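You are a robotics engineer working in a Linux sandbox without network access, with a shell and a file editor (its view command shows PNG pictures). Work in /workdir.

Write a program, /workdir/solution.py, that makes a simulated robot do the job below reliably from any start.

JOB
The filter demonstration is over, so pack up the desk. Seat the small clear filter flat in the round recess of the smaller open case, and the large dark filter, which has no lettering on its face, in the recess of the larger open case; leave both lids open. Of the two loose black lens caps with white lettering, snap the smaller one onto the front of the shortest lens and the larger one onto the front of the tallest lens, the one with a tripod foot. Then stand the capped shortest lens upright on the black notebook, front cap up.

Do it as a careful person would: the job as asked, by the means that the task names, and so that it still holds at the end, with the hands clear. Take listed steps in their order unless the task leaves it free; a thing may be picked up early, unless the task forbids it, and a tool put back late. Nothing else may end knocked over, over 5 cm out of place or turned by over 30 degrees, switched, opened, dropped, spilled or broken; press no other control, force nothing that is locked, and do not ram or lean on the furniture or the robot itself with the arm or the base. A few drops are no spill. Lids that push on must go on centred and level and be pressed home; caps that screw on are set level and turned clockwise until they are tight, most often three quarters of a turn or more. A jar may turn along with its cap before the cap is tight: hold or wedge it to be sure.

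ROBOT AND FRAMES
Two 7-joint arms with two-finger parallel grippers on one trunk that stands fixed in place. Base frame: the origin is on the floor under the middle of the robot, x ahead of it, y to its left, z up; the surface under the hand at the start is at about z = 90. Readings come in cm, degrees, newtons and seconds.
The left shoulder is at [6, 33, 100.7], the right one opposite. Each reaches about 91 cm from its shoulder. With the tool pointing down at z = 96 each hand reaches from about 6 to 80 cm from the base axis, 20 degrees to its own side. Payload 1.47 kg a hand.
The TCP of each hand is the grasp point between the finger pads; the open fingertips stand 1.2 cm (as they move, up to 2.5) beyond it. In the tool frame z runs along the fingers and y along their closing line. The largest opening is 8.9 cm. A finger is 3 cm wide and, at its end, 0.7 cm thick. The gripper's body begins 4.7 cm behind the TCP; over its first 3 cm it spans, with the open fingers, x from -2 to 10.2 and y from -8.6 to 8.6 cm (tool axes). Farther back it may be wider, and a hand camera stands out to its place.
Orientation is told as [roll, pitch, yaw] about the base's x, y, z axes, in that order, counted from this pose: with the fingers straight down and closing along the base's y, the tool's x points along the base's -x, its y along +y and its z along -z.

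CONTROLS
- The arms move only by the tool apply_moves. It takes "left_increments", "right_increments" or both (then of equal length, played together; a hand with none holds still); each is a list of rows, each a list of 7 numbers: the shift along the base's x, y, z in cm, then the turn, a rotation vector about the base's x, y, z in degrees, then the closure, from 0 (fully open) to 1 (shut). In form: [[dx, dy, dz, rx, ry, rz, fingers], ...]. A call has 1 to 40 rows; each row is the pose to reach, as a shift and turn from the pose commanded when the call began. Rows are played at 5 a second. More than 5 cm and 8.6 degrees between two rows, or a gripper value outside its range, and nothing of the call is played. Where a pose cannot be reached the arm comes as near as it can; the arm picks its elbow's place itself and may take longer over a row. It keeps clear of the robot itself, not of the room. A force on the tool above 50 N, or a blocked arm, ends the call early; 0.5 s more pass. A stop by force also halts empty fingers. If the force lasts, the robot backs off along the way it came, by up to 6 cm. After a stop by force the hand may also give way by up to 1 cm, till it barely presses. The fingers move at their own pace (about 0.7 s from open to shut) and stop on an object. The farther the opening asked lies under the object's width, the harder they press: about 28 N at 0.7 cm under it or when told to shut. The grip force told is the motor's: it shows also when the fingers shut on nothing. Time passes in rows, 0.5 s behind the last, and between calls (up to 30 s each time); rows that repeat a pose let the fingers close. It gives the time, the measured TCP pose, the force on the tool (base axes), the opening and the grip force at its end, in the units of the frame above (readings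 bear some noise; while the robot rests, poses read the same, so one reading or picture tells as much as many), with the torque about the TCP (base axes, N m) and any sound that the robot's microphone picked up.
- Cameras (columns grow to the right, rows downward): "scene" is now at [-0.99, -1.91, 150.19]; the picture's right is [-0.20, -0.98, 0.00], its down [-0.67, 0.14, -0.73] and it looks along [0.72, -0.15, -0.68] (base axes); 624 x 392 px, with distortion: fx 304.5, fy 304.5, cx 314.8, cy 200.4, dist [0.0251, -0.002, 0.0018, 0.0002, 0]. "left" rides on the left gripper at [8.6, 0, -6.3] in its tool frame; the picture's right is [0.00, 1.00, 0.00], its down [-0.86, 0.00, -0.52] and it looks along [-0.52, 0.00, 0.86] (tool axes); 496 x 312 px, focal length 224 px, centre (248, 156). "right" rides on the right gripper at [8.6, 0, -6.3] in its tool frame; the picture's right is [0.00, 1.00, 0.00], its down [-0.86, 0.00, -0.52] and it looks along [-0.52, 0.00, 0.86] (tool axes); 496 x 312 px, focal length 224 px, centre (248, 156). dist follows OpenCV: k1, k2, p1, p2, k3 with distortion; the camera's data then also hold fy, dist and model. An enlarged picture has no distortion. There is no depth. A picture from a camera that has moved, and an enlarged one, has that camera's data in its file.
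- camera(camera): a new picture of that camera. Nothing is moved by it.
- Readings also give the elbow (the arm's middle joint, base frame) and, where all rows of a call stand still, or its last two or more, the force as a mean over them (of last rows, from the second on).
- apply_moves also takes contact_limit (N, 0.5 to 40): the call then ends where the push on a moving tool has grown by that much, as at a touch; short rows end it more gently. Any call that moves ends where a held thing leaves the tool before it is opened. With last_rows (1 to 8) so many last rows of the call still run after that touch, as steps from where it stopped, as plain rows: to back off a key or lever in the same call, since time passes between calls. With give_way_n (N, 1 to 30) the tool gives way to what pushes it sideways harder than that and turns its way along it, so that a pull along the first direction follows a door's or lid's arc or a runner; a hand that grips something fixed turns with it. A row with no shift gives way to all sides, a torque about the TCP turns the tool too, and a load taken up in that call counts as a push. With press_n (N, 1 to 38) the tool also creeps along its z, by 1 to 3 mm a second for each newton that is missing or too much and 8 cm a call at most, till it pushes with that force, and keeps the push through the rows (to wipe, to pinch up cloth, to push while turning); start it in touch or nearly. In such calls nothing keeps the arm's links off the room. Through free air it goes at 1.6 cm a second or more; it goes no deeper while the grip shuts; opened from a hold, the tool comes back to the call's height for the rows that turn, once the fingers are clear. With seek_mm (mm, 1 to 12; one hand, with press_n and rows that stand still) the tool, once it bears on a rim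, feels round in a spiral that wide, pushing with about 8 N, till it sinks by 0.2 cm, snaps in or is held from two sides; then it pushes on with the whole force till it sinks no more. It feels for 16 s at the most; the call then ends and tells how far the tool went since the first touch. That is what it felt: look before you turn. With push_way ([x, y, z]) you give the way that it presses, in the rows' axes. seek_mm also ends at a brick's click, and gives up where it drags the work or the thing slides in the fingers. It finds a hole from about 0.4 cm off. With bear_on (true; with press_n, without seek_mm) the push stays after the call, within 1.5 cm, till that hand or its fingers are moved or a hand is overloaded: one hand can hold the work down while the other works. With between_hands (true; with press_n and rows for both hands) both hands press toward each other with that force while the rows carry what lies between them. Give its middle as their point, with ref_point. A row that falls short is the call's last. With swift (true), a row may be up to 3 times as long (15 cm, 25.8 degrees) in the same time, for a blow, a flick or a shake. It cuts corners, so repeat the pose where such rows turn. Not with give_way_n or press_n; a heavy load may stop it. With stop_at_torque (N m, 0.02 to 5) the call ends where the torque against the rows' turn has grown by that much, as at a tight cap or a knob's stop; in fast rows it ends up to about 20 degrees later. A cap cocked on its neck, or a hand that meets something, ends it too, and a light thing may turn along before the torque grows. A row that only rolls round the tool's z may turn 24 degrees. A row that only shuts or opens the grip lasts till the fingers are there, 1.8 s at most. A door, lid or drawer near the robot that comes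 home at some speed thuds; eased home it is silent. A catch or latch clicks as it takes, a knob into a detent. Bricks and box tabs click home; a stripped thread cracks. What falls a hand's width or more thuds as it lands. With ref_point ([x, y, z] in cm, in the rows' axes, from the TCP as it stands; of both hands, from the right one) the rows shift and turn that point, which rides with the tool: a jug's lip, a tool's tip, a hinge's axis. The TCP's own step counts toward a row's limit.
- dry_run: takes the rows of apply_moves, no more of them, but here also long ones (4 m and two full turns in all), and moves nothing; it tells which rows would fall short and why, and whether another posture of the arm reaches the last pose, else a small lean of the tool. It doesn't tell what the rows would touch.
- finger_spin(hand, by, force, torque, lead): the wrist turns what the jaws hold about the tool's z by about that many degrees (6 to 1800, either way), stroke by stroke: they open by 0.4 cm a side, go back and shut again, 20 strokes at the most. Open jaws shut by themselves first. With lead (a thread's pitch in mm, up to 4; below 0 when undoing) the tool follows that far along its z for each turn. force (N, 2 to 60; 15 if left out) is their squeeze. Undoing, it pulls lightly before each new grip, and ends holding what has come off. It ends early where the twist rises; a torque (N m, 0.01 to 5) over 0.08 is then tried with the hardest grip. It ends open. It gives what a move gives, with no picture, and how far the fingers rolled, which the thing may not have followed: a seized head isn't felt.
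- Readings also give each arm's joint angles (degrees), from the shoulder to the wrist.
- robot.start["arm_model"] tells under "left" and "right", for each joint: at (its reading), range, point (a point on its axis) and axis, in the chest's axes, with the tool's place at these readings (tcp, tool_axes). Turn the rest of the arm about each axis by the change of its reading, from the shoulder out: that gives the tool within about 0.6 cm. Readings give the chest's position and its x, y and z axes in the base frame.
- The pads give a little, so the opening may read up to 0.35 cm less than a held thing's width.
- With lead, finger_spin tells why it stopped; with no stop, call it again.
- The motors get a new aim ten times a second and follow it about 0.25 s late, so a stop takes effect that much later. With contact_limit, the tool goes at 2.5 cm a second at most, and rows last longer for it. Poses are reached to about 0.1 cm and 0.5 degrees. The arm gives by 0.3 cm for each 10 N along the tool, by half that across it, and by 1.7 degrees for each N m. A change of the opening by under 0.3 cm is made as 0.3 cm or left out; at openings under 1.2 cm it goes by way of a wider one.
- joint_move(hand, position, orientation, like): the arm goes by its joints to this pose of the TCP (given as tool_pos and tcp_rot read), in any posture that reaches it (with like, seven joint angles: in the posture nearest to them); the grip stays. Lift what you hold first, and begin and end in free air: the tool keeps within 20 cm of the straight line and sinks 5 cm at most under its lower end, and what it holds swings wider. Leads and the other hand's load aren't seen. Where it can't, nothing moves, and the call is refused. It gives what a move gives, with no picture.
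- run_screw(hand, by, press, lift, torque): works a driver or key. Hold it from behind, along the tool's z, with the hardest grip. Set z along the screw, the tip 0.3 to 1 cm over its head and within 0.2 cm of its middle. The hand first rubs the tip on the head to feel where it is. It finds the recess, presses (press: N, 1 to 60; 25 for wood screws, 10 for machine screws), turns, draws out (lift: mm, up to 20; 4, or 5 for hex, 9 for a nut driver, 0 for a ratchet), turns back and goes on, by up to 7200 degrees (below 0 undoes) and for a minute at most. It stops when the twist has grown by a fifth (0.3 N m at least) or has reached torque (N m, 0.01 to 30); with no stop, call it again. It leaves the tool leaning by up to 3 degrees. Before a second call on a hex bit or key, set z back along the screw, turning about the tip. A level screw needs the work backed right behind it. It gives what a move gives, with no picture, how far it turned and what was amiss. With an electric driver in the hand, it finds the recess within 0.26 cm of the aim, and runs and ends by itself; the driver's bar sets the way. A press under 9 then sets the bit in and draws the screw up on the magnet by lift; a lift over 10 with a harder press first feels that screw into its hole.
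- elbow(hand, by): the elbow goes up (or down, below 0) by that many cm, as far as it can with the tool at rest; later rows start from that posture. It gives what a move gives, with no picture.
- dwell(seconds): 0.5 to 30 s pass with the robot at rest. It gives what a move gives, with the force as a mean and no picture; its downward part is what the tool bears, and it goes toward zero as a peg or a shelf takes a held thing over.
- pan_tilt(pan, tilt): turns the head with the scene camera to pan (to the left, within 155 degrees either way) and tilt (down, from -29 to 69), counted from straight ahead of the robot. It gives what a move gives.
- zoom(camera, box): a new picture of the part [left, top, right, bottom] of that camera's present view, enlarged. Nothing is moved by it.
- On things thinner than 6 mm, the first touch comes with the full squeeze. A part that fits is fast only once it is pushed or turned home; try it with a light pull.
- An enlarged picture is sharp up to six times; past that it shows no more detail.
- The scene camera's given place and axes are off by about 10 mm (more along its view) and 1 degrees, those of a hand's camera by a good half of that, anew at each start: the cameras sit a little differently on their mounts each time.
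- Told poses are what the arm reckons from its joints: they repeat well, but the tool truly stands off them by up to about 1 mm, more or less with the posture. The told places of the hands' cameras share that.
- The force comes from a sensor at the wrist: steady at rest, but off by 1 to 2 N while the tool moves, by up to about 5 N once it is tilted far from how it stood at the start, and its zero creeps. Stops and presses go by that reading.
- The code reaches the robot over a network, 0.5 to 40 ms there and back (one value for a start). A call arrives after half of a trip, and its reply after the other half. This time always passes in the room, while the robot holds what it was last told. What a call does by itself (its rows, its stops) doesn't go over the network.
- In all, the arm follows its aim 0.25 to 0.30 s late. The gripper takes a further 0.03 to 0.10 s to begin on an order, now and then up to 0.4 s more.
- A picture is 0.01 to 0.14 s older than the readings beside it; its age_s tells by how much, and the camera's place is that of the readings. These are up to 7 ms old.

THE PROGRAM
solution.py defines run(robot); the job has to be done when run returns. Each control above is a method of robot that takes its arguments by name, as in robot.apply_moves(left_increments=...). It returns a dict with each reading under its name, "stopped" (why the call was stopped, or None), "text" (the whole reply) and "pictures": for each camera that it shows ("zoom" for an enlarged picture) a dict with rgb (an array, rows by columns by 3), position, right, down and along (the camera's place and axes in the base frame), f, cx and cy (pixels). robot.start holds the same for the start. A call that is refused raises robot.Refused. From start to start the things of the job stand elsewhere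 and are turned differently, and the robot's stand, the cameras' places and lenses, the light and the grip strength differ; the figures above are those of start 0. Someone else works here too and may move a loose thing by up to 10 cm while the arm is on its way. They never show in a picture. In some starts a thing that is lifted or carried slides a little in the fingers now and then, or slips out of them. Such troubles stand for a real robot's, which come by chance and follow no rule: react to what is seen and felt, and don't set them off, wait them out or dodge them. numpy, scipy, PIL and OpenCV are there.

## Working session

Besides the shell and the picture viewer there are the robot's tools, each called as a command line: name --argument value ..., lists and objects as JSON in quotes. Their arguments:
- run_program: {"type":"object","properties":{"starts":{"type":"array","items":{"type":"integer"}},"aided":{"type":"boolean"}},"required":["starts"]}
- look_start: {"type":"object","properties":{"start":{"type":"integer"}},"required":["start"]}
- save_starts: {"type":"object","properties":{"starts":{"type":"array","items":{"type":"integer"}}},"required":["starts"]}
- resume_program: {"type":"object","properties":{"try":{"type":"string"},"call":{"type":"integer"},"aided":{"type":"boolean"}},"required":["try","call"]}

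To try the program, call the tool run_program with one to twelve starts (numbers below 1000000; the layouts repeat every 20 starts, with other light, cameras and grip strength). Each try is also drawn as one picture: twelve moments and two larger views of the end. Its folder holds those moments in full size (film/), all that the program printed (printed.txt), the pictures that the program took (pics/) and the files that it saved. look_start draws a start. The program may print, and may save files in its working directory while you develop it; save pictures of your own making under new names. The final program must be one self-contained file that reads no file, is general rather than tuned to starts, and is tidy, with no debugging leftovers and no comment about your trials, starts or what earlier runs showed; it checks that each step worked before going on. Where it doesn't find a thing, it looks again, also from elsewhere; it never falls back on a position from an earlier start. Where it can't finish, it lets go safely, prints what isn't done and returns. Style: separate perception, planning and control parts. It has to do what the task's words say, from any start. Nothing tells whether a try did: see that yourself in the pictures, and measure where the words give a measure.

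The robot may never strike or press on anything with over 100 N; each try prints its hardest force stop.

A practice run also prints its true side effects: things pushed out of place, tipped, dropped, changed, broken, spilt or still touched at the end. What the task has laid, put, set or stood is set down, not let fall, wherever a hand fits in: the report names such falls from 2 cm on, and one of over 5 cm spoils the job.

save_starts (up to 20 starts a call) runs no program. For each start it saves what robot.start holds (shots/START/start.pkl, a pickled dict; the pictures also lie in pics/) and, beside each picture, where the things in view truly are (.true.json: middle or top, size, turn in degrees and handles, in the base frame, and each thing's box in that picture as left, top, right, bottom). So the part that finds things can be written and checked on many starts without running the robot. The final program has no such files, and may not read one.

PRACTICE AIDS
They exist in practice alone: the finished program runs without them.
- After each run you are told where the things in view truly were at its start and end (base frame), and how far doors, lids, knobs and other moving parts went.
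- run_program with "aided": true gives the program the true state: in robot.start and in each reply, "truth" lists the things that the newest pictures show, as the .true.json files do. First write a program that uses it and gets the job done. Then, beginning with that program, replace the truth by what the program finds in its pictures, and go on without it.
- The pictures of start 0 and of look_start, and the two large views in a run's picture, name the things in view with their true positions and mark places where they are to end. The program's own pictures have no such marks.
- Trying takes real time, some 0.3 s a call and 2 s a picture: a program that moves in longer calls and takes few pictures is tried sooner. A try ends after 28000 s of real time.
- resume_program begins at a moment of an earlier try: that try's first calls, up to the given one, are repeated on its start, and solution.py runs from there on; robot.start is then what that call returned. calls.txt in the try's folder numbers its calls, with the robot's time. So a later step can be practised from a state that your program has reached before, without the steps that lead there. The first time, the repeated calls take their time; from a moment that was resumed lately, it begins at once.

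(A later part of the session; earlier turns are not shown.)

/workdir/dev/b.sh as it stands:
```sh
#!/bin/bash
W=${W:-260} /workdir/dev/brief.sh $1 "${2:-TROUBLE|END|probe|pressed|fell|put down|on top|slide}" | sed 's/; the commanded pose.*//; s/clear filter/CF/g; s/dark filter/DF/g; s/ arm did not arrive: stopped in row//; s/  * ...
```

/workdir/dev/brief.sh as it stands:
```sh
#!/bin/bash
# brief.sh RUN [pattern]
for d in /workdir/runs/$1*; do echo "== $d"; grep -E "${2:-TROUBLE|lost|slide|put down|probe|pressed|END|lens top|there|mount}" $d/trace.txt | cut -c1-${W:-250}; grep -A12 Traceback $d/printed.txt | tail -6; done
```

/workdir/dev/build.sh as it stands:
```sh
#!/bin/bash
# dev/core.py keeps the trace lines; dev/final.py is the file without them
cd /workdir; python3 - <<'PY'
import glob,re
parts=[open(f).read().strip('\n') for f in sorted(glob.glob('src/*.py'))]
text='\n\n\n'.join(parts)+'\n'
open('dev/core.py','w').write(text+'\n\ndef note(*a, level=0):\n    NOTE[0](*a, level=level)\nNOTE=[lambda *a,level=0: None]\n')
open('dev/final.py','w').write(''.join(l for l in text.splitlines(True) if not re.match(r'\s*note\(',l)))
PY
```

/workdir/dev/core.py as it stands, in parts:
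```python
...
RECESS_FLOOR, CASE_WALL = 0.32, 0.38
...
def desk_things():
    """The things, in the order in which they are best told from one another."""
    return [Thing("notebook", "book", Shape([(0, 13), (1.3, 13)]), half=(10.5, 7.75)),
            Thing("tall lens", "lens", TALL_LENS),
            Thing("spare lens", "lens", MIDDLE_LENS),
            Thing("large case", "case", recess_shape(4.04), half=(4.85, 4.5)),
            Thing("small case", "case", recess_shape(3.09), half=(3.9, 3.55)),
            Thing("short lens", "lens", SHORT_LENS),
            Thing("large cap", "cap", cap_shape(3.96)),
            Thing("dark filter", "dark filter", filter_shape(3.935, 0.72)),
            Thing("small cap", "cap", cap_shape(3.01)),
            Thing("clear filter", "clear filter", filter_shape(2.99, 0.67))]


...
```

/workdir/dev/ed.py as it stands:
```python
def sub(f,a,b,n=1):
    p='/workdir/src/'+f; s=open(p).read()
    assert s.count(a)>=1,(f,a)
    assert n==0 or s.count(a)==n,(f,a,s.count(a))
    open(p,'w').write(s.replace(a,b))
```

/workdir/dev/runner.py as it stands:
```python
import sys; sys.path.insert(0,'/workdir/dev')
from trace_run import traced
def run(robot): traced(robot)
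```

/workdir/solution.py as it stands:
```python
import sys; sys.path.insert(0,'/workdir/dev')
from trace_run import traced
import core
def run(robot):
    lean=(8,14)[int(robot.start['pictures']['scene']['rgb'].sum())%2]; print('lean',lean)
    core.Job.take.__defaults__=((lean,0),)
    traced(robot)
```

run_program --starts '[1080,1082,1083,1084,1094]' --aided true

```text
start 1080: the program ran to its end; ended at 1477 s after 953 calls; force stops 0; side effects: none; picture: runs/063_start1080/film.png
truly, at the start (base frame, cm): 58mm UV filter middle [42.4, -4.5, 90.3], turned -67.0 degrees; 58mm UV filter case top [59.4, 1.5, 90.3], turned 147.0 degrees; 77mm polarizing filter middle [34.0, -13.0, 90.2], turned -90.0 degrees; 77mm polarizing filter case top [49.0, -13.0, 90.3], turned 90.0 degrees; standard prime lens middle [43.0, -26.0, 93.6], turned -90.0 degrees; telephoto zoom lens middle [47.0, 15.0, 101.5], turned -90.0 degrees; standard prime rear cap middle [43.0, -26.0, 90.7], turned -90.0 degrees; notebook middle [47.0, -43.0, 90.6], turned -90.0 degrees; telephoto lens focus ring middle [47.0, 15.0, 107.3], turned to 0.0 degrees (shut 0.0, open 110.0); telephoto lens zoom ring middle [47.0, 15.0, 102.5], turned to 0.0 degrees (shut 0.0, open 80.0); tripod collar middle [47.0, 13.6, 97.2], turned to 0.0 degrees (shut 0.0, open 90.0); telephoto zoom front cap middle [33.0, 15.0, 90.4], turned -90.0 degrees; telephoto zoom rear cap middle [47.0, 15.0, 90.7], turned -90.0 degrees; 77mm polarizer ring middle [34.0, -13.0, 90.6], turned to -0.0 degrees (shut 0.0, open 360.0); 58mm UV filter case middle [59.4, 1.5, 90.4], turned 147.0 degrees; standard lens focus ring middle [43.0, -26.0, 94.9], turned to 0.0 degrees (shut 0.0, open 110.0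)
truly, at the end (base frame, cm): 58mm UV filter middle [59.3, 1.6, 90.7], turned -153.0 degrees; 58mm UV filter case top [59.4, 1.5, 90.3], turned 147.0 degrees; 77mm polarizing filter middle [49.4, -13.0, 90.5], turned -98.0 degrees; 77mm polarizing filter case top [49.4, -13.0, 90.3], turned 90.0 degrees; standard prime lens middle [47.2, -42.9, 94.9], turned -94.0 degrees; telephoto zoom lens middle [47.0, 14.9, 101.5], turned -90.0 degrees; standard prime rear cap middle [47.2, -42.9, 92.0], turned -94.0 degrees; notebook middle [47.0, -43.0, 90.6], turned -90.0 degrees
truly, parts that move: telephoto lens focus ring turns from 0 (shut) to 110 (open) degrees: 0 at the start, 0 to 0 on the way, 0 at the end; telephoto lens zoom ring turns from 0 (shut) to 80 (open) degrees: 0 at the start, 0 to 0 on the way, 0 at the end; tripod collar turns from 0 (shut) to 90 (open) degrees: 0 at the start, 0 to 0 on the way, 0 at the end; 77mm polarizer ring turns from 0 (shut) to 360 (open) degrees: -0 at the start, -23.9 to -0 on the way, -23.8 at the end; standard lens focus ring turns from 0 (shut) to 110 (open) degrees: 0 at the start, 0 to 0 on the way, 0 at the end; 58mm neutral density filter case lid turns from 0 (shut) to 175 (open) degrees: -0 at the start, -0 to -0 on the way, -0 at the end; 77mm polarizing filter case lid turns from 0 (shut) to 175 (open) degrees: 175 at the start, 175 to 175 on the way, 175 at the end; 58mm UV filter case lid turns from 0 (shut) to 175 (open) degrees: 175 at the start, 175 to 175 on the way, 175 at the end
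lean 8
cpu 23 pics 134

start 1082: the program ran to its end; ended at 932 s after 604 calls; force stops 0; side effects: none; picture: runs/063_start1082/film.png
truly, at the start (base frame, cm): 58mm UV filter middle [42.3, 10.9, 90.3], turned -146.0 degrees; 58mm UV filter case top [66.3, 20.4, 90.3], turned -94.0 degrees; 77mm polarizing filter middle [39.0, 2.0, 90.2], turned -90.0 degrees; 77mm polarizing filter case top [54.0, 2.0, 90.3], turned 90.0 degrees; standard prime lens middle [48.0, -11.0, 93.6], turned -90.0 degrees; telephoto zoom lens middle [52.0, 30.0, 101.5], turned -90.0 degrees; standard prime rear cap middle [48.0, -11.0, 90.7], turned -90.0 degrees; notebook middle [51.1, -26.7, 90.6], turned -87.0 degrees; telephoto lens focus ring middle [52.0, 30.0, 107.3], turned to 0.0 degrees (shut 0.0, open 110.0); telephoto lens zoom ring middle [52.0, 30.0, 102.5], turned to 0.0 degrees (shut 0.0, open 80.0); standard lens focus ring middle [48.0, -11.0, 94.9], turned to 0.0 degrees (shut 0.0, open 110.0); standard prime front cap middle [37.0, -14.0, 90.4], turned -90.0 degrees; 77mm polarizer ring middle [39.0, 2.0, 90.6], turned to -0.0 degrees (shut 0.0, open 360.0); tripod collar middle [52.0, 28.6, 97.2], turned to 0.0 degrees (shut 0.0, open 90.0); telephoto zoom front cap middle [38.0, 30.0, 90.4], turned -90.0 degrees; 77mm polarizing filter case middle [54.0, 2.0, 90.4], turned 90.0 degrees
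truly, at the end (base frame, cm): 58mm UV filter middle [66.2, 20.5, 90.7], turned -136.0 degrees; 58mm UV filter case top [66.2, 20.4, 90.3], turned -94.0 degrees; 77mm polarizing filter middle [53.9, 2.1, 90.5], turned -72.0 degrees; 77mm polarizing filter case top [53.9, 2.0, 90.3], turned 90.0 degrees; standard prime lens middle [51.2, -26.7, 94.9], turned -90.0 degrees; telephoto zoom lens middle [52.0, 30.0, 101.5], turned -90.0 degrees; standard prime rear cap middle [51.2, -26.7, 92.0], turned -90.0 degrees; notebook middle [51.1, -26.7, 90.6], turned -87.0 degrees
truly, parts that move: telephoto lens focus ring turns from 0 (shut) to 110 (open) degrees: 0 at the start, 0 to 0 on the way, 0 at the end; telephoto lens zoom ring turns from 0 (shut) to 80 (open) degrees: 0 at the start, 0 to 0 on the way, 0 at the end; standard lens focus ring turns from 0 (shut) to 110 (open) degrees: 0 at the start, 0 to 0 on the way, 0 at the end; 77mm polarizer ring turns from 0 (shut) to 360 (open) degrees: -0 at the start, -0 to 5.1 on the way, 5 at the end; tripod collar turns from 0 (shut) to 90 (open) degrees: 0 at the start, 0 to 0 on the way, 0 at the end; 58mm UV filter case lid turns from 0 (shut) to 175 (open) degrees: 175 at the start, 175 to 175 on the way, 175 at the end; 77mm polarizing filter case lid turns from 0 (shut) to 175 (open) degrees: 175 at the start, 175 to 175 on the way, 175 at the end; 58mm neutral density filter case lid turns from 0 (shut) to 175 (open) degrees: -0 at the start, -0 to -0 on the way, -0 at the end
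lean 8
cpu 18 pics 95

start 1083: the program ran to its end; ended at 2051 s after 1311 calls; force stops 0; side effects: none; picture: runs/063_start1083/film.png
truly, at the start (base frame, cm): 58mm UV filter middle [37.3, 16.5, 90.3], turned -123.0 degrees; 58mm UV filter case top [59.4, 16.4, 90.3], turned -141.0 degrees; 77mm polarizing filter middle [44.0, 7.0, 90.2], turned -90.0 degrees; 77mm polarizing filter case top [59.0, 7.3, 90.9], turned 90.0 degrees; standard prime lens middle [53.0, -6.0, 93.6], turned -90.0 degrees; telephoto zoom lens middle [57.0, 35.0, 101.5], turned -90.0 degrees; standard prime rear cap middle [53.0, -6.0, 90.7], turned -90.0 degrees; notebook middle [57.0, -23.0, 90.6], turned -90.0 degrees; standard lens focus ring middle [53.0, -6.0, 94.9], turned to 0.0 degrees (shut 0.0, open 110.0); standard prime front cap middle [42.0, -9.0, 90.4], turned -90.0 degrees; 77mm polarizer ring middle [44.0, 7.0, 90.6], turned to -0.0 degrees (shut 0.0, open 360.0); 77mm polarizing filter case middle [59.0, 7.3, 90.9], turned 90.0 degrees; telephoto lens focus ring middle [57.0, 35.0, 107.3], turned to 0.0 degrees (shut 0.0, open 110.0)
truly, at the end (base frame, cm): 58mm UV filter middle [59.9, 17.2, 90.7], turned -88.0 degrees; 58mm UV filter case top [59.9, 17.1, 90.3], turned -137.0 degrees; 77mm polarizing filter middle [58.0, 5.4, 90.5], turned -93.0 degrees; 77mm polarizing filter case top [58.0, 5.3, 90.3], turned 90.0 degrees; standard prime lens middle [57.2, -23.0, 94.9], turned -89.0 degrees; telephoto zoom lens middle [57.1, 34.9, 101.5], turned -90.0 degrees; standard prime rear cap middle [57.2, -23.0, 92.0], turned -89.0 degrees; notebook middle [57.0, -23.0, 90.6], turned -90.0 degrees
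truly, parts that move: standard lens focus ring turns from 0 (shut) to 110 (open) degrees: 0 at the start, 0 to 0 on the way, 0 at the end; 77mm polarizer ring turns from 0 (shut) to 360 (open) degrees: -0 at the start, -0.5 to 0.3 on the way, -0.5 at the end; telephoto lens focus ring turns from 0 (shut) to 110 (open) degrees: 0 at the start, 0 to 0 on the way, 0 at the end; telephoto lens zoom ring turns from 0 (shut) to 80 (open) degrees: 0 at the start, 0 to 0 on the way, 0 at the end; tripod collar turns from 0 (shut) to 90 (open) degrees: 0 at the start, 0 to 0 on the way, 0 at the end; 58mm UV filter case lid turns from 0 (shut) to 175 (open) degrees: 175 at the start, 175 to 175 on the way, 175 at the end; 77mm polarizing filter case lid turns from 0 (shut) to 175 (open) degrees: 175 at the start, 175 to 175 on the way, 175 at the end; 58mm polarizing filter case lid turns from 0 (shut) to 175 (open) degrees: -0 at the start, -0 to -0 on the way, -0 at the end
lean 8
cpu 44 pics 199

start 1084: the program ran to its end; ended at 1164 s after 754 calls; force stops 0; side effects: none; picture: runs/063_start1084/film.png
truly, at the start (base frame, cm): 58mm UV filter middle [42.2, 4.5, 90.3], turned 61.0 degrees; 58mm UV filter case top [65.7, 1.0, 90.3], turned 129.0 degrees; 77mm polarizing filter middle [34.0, -8.0, 90.2], turned -90.0 degrees; 77mm polarizing filter case top [49.0, -8.0, 90.3], turned 90.0 degrees; standard prime lens middle [43.0, -21.0, 93.6], turned -90.0 degrees; telephoto zoom lens middle [47.0, 20.0, 101.5], turned -90.0 degrees; standard prime rear cap middle [43.0, -21.0, 90.7], turned -90.0 degrees; notebook middle [46.2, -38.9, 90.6], turned -5.0 degrees; telephoto lens focus ring middle [47.0, 20.0, 107.3], turned to 0.0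 degrees (shut 0.0, open 110.0); telephoto lens zoom ring middle [47.0, 20.0, 102.5], turned to 0.0 degrees (shut 0.0, open 80.0); tripod collar middle [47.0, 18.6, 97.2], turned to 0.0 degrees (shut 0.0, open 90.0); standard lens focus ring middle [43.0, -21.0, 94.9], turned to 0.0 degrees (shut 0.0, open 110.0); telephoto zoom front cap middle [33.0, 20.0, 90.4], turned -90.0 degrees; telephoto zoom rear cap middle [47.0, 20.0, 90.7], turned -90.0 degrees; standard prime front cap middle [32.0, -24.0, 90.4], turned -90.0 degrees; 77mm polarizer ring middle [34.0, -8.0, 90.6], turned to -0.0 degrees (shut 0.0, open 360.0)
truly, at the end (base frame, cm): 58mm UV filter middle [65.7, 1.2, 90.7], turned 61.0 degrees; 58mm UV filter case top [65.7, 1.1, 90.3], turned 129.0 degrees; 77mm polarizing filter middle [49.5, -10.1, 90.5], turned -85.0 degrees; 77mm polarizing filter case top [49.5, -10.1, 90.3], turned 92.0 degrees; standard prime lens middle [46.5, -38.8, 94.9], turned -86.0 degrees; telephoto zoom lens middle [47.1, 20.0, 101.5], turned -90.0 degrees; standard prime rear cap middle [46.5, -38.8, 92.0], turned -86.0 degrees; notebook middle [46.2, -38.9, 90.6], turned -5.0 degrees
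truly, parts that move: telephoto lens focus ring turns from 0 (shut) to 110 (open) degrees: 0 at the start, 0 to 0 on the way, 0 at the end; telephoto lens zoom ring turns from 0 (shut) to 80 (open) degrees: 0 at the start, 0 to 0 on the way, 0 at the end; tripod collar turns from 0 (shut) to 90 (open) degrees: 0 at the start, 0 to 0 on the way, 0 at the end; standard lens focus ring turns from 0 (shut) to 110 (open) degrees: 0 at the start, 0 to 0 on the way, 0 at the end; 77mm polarizer ring turns from 0 (shut) to 360 (open) degrees: -0 at the start, -7.4 to 0.1 on the way, -0.3 at the end; wide lens focus ring turns from 0 (shut) to 110 (open) degrees: 0 at the start, 0 to 0 on the way, 0 at the end; 77mm polarizing filter case lid turns from 0 (shut) to 175 (open) degrees: 175 at the start, 175 to 175 on the way, 175 at the end; 58mm neutral density filter case lid turns from 0 (shut) to 175 (open) degrees: -0 at the start, -0 to -0 on the way, -0 at the end
lean 14
cpu 18 pics 106

start 1094: the program ran to its end; ended at 826 s after 548 calls; force stops 0; side effects: none; picture: runs/063_start1094/film.png
truly, at the start (base frame, cm): 58mm UV filter middle [28.5, 3.8, 90.3], turned 115.0 degrees; 58mm UV filter case top [66.1, 9.7, 90.3], turned 48.0 degrees; 77mm polarizing filter middle [34.0, -13.0, 90.2], turned -90.0 degrees; 77mm polarizing filter case top [49.0, -13.0, 90.3], turned 90.0 degrees; standard prime lens middle [43.0, -26.0, 93.6], turned -90.0 degrees; telephoto zoom lens middle [47.0, 15.0, 101.5], turned -90.0 degrees; standard prime rear cap middle [43.0, -26.0, 90.7], turned -90.0 degrees; notebook middle [47.0, -43.0, 90.6], turned -90.0 degrees; telephoto lens focus ring middle [47.0, 15.0, 107.3], turned to 0.0 degrees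 (shut 0.0, open 110.0); telephoto lens zoom ring middle [47.0, 15.0, 102.5], turned to 0.0 degrees (shut 0.0, open 80.0); tripod collar middle [47.0, 13.6, 97.2], turned to 0.0 degrees (shut 0.0, open 90.0); telephoto zoom front cap middle [33.0, 15.0, 90.4], turned -90.0 degrees; telephoto zoom rear cap middle [47.0, 15.0, 90.7], turned -90.0 degrees; 77mm polarizer ring middle [34.0, -13.0, 90.6], turned to -0.0 degrees (shut 0.0, open 360.0); standard lens focus ring middle [43.0, -26.0, 94.9], turned to 0.0 degrees (shut 0.0, open 110.0); 77mm polarizing filter case middle [49.0, -13.0, 90.4], turned 90.0 degrees
truly, at the end (base frame, cm): 58mm UV filter middle [66.2, 9.9, 90.7], turned 117.0 degrees; 58mm UV filter case top [66.1, 9.9, 90.3], turned 48.0 degrees; 77mm polarizing filter middle [49.0, -13.0, 90.5], turned -90.0 degrees; 77mm polarizing filter case top [49.0, -13.0, 90.3], turned 90.0 degrees; standard prime lens middle [47.2, -43.2, 94.9], turned -94.0 degrees; telephoto zoom lens middle [47.0, 14.9, 101.5], turned -90.0 degrees; standard prime rear cap middle [47.2, -43.2, 92.0], turned -94.0 degrees; notebook middle [47.0, -43.0, 90.6], turned -90.0 degrees
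truly, parts that move: telephoto lens focus ring turns from 0 (shut) to 110 (open) degrees: 0 at the start, 0 to 0 on the way, 0 at the end; telephoto lens zoom ring turns from 0 (shut) to 80 (open) degrees: 0 at the start, 0 to 0 on the way, 0 at the end; tripod collar turns from 0 (shut) to 90 (open) degrees: 0 at the start, 0 to 0 on the way, 0 at the end; 77mm polarizer ring turns from 0 (shut) to 360 (open) degrees: -0 at the start, -0 to 0.3 on the way, 0.3 at the end; standard lens focus ring turns from 0 (shut) to 110 (open) degrees: 0 at the start, 0 to 0 on the way, 0 at the end; 58mm neutral density filter case lid turns from 0 (shut) to 175 (open) degrees: -0 at the start, -0 to -0 on the way, -0 at the end; 77mm polarizing filter case lid turns from 0 (shut) to 175 (open) degrees: 175 at the start, 175 to 175 on the way, 175 at the end; 58mm UV filter case lid turns from 0 (shut) to 175 (open) degrees: 175 at the start, 175 to 175 on the way, 175 at the end
lean 8
cpu 14 pics 72
```

```bash
cd /workdir; W=170 dev/b.sh 063 'TROUBLE|END|fell|slide|on top|probe' | sed 's/END.*CF: /END /; s/small cap/SC/g; s/large cap/LC/g; s/short lens/SL/g'
```

```text
== 063_start1080
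345s #41 probe CF 0.20 0.66 0.17
356s #41 TROUBLE the CF did not lie flat in its recess
463s #54 TROUBLE the fingers missed the CF
596s #67 TROUBLE neither hand could take the CF straight to the small case
756s #81 probe CF 0.35 0.65 0.00
864s #89 probe DF 0.18 1.02 0.50
876s #89 TROUBLE the DF did not lie flat in its recess
1015s #100 probe DF 0.26 0.71 0.11
1027s #100 TROUBLE the DF did not lie flat in its recess
1168s #111 probe DF 0.20 0.70 0.16
END [0. 0.1 0.3] t0/0 z[90.3, 91.0] | DF: [0.1 0. 0.1] t0/0 z[90.3, 90.8] | SC: [0. 0. 2.9] t0/0 z[97.4, 98.2] | LC: [ 0. 0. 1
== 063_start1082
303s #44 TROUBLE the left hand lost what it held
304s #44 fell CF [66.1 19.7 t5 z90.2 y-127.0] [66.7 20.3 90. ] [65.9 20.6 96.2]
322s #47 on top CF [66.1 19.7 t5 z90.2 y-127.0] small case [66.4445413 20.27517222 90.29295656]
513s #64 probe CF 0.33 0.64 0.02
615s #72 probe DF 0.34 0.72 0.03
END [0. 0.1 0.3] t0/0 z[90.3, 91.0] | DF: [0. 0.1 0.1] t0/0 z[90.3, 90.8] | SC: [0. 0. 2.9] t0/0 z[97.4, 98.2] | LC: [ 0. 0. 1
== 063_start1083
88s #9 TROUBLE the left hand finds no clear way
278s #41 slide large case [59.0 7.3 t5 z90.0 y90.0] [-1.1 -2.8 0. ] [0. 0. 0.] right (merit 4.01 yaw 217 lean 0)
434s #56 TROUBLE the CF has slipped
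436s #56 fell CF [60.0 17.1 t0 z90.3 y-130.0] [59.5 16.5 90. ] [60.2 16.1 93.2]
456s #59 on top CF [60.0 17.1 t0 z90.3 y-130.0] small case [60.10101102 17.2005896 90.31910533]
687s #76 TROUBLE the CF does not meet the small case where it should
905s #90 probe CF 0.36 0.76 0.11
916s #90 TROUBLE the CF did not lie flat in its recess
1023s #103 TROUBLE the fingers missed the CF
1134s #116 TROUBLE neither hand could take the CF straight to the small case
1332s #130 probe CF 0.34 0.65 0.02
1393s #137 TROUBLE the left hand lost what it held
1394s #137 fell DF [46.9 14.5 t0 z90.0 y-91.0] [50.1 12. 90. ] [49.2 12.1 95.7]
1412s #140 on top DF [46.9 14.5 t0 z90.0 y-91.0] large case None
1430s #143 on top DF [46.9 14.5 t0 z90.0 y-91.0] small case None
1520s #156 TROUBLE the left hand lost what it held
1521s #156 fell DF [47.6 14.2 t0 z90.0 y-90.0] [50.3 11.6 90. ] [49.3 11.7 96. ]
1538s #159 on top DF [47.6 14.2 t0 z90.0 y-90.0] large case None
1556s #162 on top DF [47.6 14.2 t0 z90.0 y-90.0] small case None
1748s #176 probe DF 0.14 0.68 0.21
END [0. 0.1 0.3] t0/0 z[90.3, 91.0] | DF: [0. 0.1 0.1] t0/0 z[90.3, 90.8] | SC: [0. 0. 2.9] t0/0 z[97.4, 98.2] | LC: [ 0. 0. 1
== 063_start1084
360s #42 probe CF 0.33 0.66 0.04
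479s #50 probe DF 0.20 0.70 0.16
490s #50 TROUBLE the right hand lost what it held
491s #50 fell DF [49.3 -8.4 t0 z90.3 y-92.0] [49.2 -8. 90. ] [48.8 -8.4 93.3]
509s #53 on top DF [49.3 -8.4 t0 z90.3 y-92.0] large case [49.25127005 -7.98793038 90.30800818]
527s #53 missed on top DF [49.6 -8.7 t0 z90.3 y-93.0] large case
562s #58 TROUBLE the fingers missed the DF
580s #61 on top DF [49.6 -8.6 t0 z90.3 y-93.0] large case [49.44148282 -8.18580272 90.30800818]
598s #61 missed on top DF [50.0 -9.1 t0 z90.3 y-93.0] large case
659s #66 TROUBLE the fingers missed the DF
677s #69 on top DF [49.7 -10.2 t0 z90.3 y-94.0] large case [49.75770731 -9.94845578 90.30800818]
861s #83 probe DF 0.24 0.69 0.12
END [0. 0.1 0.3] t0/0 z[90.3, 91.0] | DF: [0. 0. 0.1] t0/0 z[90.3, 90.8] | SC: [0. 0. 2.9] t0/0 z[97.4, 98.2] | LC: [ 0. 0. 1
== 063_start1094
391s #41 probe CF 0.33 0.64 0.02
513s #49 probe DF 0.34 0.71 0.03
END [0.1 0. 0.3] t0/0 z[90.3, 91.0] | DF: [0. 0. 0.1] t0/0 z[90.3, 90.8] | SC: [0. 0. 2.9] t0/0 z[97.4, 98.2] | LC: [ 0. 0. 1
```

```bash
cd /workdir && sed -n '1,/TROUBLE/p' runs/063_start1083/trace.txt | grep -vE "settled" | cut -c1-190 | tail -22; awk '$2>886 && $2<906' runs/063_start1083/moves.txt | cut -c1-150 | sed 's/stopped.*/STOP/'
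```

```text
24s #3 seen dark filter 1.00 [43.5   7.19 90.  ] 0 
24s #3 seen small cap 1.00 [41.67 -8.44 90.  ] 0 
24s #3 seen clear filter 0.95 [36.89 16.48 90.  ] 0 
26s #3 go left [((43.7), (17.4), (123.0), 128), ((48.3), (15.5), (123.0), 128), ((48.3), (15.5), (97.9), 128)]
44s #3 desk felt [48. 16. 93.] 0.00
44s #3 go left [((48.4), (15.5), (118.0), 128), ((59.6), (19.7), (118.0), 166), ((68.3), (17.5), (97.9), 166)]
64s #3 desk felt [68. 18. 93.] -0.02
64s #3 desk height 89.99
64s #3 go left [((68.3), (17.5), (105.6), 166), ((60.0), (8.6), (105.6), 34), ((60.0), (8.6), (105.6), 34)]
70s #4 recognise large case [59.64  8.05 90.45] 1.00 1.00
70s #4 go left [((60.0), (8.6), (105.6), 34), ((60.0), (8.6), (105.6), 34), ((60.0), (8.6), (97.6), 34)]
72s #5 recognise large case [59.71  8.23 90.34] 0.88 1.00
72s #5 go left [((60.0), (8.6), (105.6), 34), ((56.5), (8.4), (105.6), 154), ((56.5), (8.4), (105.6), 154)]
78s #6 recognise large case [58.09  7.45 90.47] 1.00 1.00
78s #6 go left [((56.5), (8.4), (105.6), 154), ((56.5), (8.4), (105.6), 154), ((56.5), (8.4), (97.6), 154)]
80s #7 recognise large case [58.09  7.39 90.46] 1.00 1.00
80s #7 go left [((56.5), (8.4), (105.6), 154), ((58.5), (5.5), (105.6), 274), ((58.5), (5.5), (105.6), 274)]
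86s #8 recognise large case [59.38  6.43 90.44] 0.98 1.00
86s #8 go left [((58.5), (5.5), (105.6), 274), ((58.5), (5.5), (105.6), 274), ((58.5), (5.5), (97.6), 274)]
88s #9 recognise large case [59.41  6.43 90.44] 0.94 1.00
88s #9 mount [-0.377 -0.793 -0.337  0.003  0.004  0.003] large case [59.0 7.3 t5 z90.0 y90.0] (0.03,-0.00,90.31 t5.4 s1.00 v1.00)
88s #9 TROUBLE the left hand finds no clear way
560 886.1 l 2 [59.46, 17.24, 93.92] 6.48 F [0.1, -0.2, 0.1] uv:[60.0 16.8 90.7]t1z[90.3 91.2] c58:[59.8 16.9 90.4]t0z[90.0 90.7]  
561 887.1 l 2 [59.45, 17.23, 93.94] 6.48 F [0.3, 0.1, 0.2] uv:[60.0 16.8 90.7]t1z[90.3 91.2] c58:[59.8 16.9 90.4]t0z[90.0 90.7]  
562 887.9 l 1 [59.43, 17.22, 93.71] 6.45 F [0.4, -0.2, 0.2] uv:[60.0 16.8 90.7]t1z[90.3 91.2] c58:[59.8 16.9 90.4]t0z[90.0 90.7]  
563 891.0 l 18 conta=2.0 [59.38, 17.29, 92.84] 6.48 F [0.1, 0.1, 0.9] uv:[60.0 16.8 90.7]t1z[90.3 91.2] c58:[59.8 16.9 90.4]t0z[90.0 90.7] STOP
564 895.6 l 20 [59.56, 17.54, 92.95] 6.48 F [0.4, 0.0, 0.1] uv:[60.0 17.1 90.7]t1z[90.3 91.1] c58:[59.9 17.1 90.4]t0z[90.0 90.7]  
565 897.2 l 5 [59.35, 17.3, 92.96] 6.48 F [0.3, 0.1, 0.2] uv:[60.0 17.1 90.7]t1z[90.3 91.1] c58:[59.9 17.1 90.4]t0z[90.0 90.7]  
566 898.4 l 3 [59.49, 17.17, 94.35] 6.48 F [0.2, 0.0, 0.0] uv:[60.0 17.1 90.7]t1z[90.3 91.1] c58:[59.9 17.1 90.4]t0z[90.0 90.7]  
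567 899.2 l 1 [59.47, 17.16, 94.26] 6.45 F [0.1, 0.1, 0.0] uv:[60.0 17.1 90.7]t1z[90.3 91.1] c58:[59.9 17.1 90.4]t0z[90.0 90.7]  
568 900.4 l 2 [59.48, 17.16, 94.26] 5.07 F [0.2, 0.2, -0.1] uv:[60.0 17.1 90.7]t1z[90.3 91.1] c58:[59.9 17.1 90.4]t0z[90.0 90.7]  
569 901.2 l 1 [59.47, 17.15, 94.03] 5.04 F [0.4, -0.1, 0.3] uv:[60.0 17.1 90.7]t1z[90.3 91.1] c58:[59.9 17.1 90.4]t0z[90.0 90.7]  
570 903.5 l 18 conta=2.0 [59.38, 17.17, 93.51] 5.07 F [0.0, 0.1, 0.8] uv:[60.1 17.1 90.8]t2z[90.3 91.2] c58:[60.0 17.1 90.4]t0z[90.0 90.7] STOP
571 904.9 l 4 [59.59, 17.08, 94.99] 5.07 F [0.3, 0.1, -0.3] uv:[60.0 17.1 90.7]t1z[90.3 91.1] c58:[60.0 17.1 90.4]t0z[90.0 90.7]  
```

```bash
cd /workdir/dev && PYTHONPATH=. python3 -c "
from ed import sub
sub('e_hand.py','np.clip(walls - CASE_WALL, -0.1, 0.2)','np.clip(walls - CASE_WALL, -0.04, 0.2)')
"; cd /workdir; bash dev/build.sh; cp dev/runner.py solution.py
```

```text
(no output)
```

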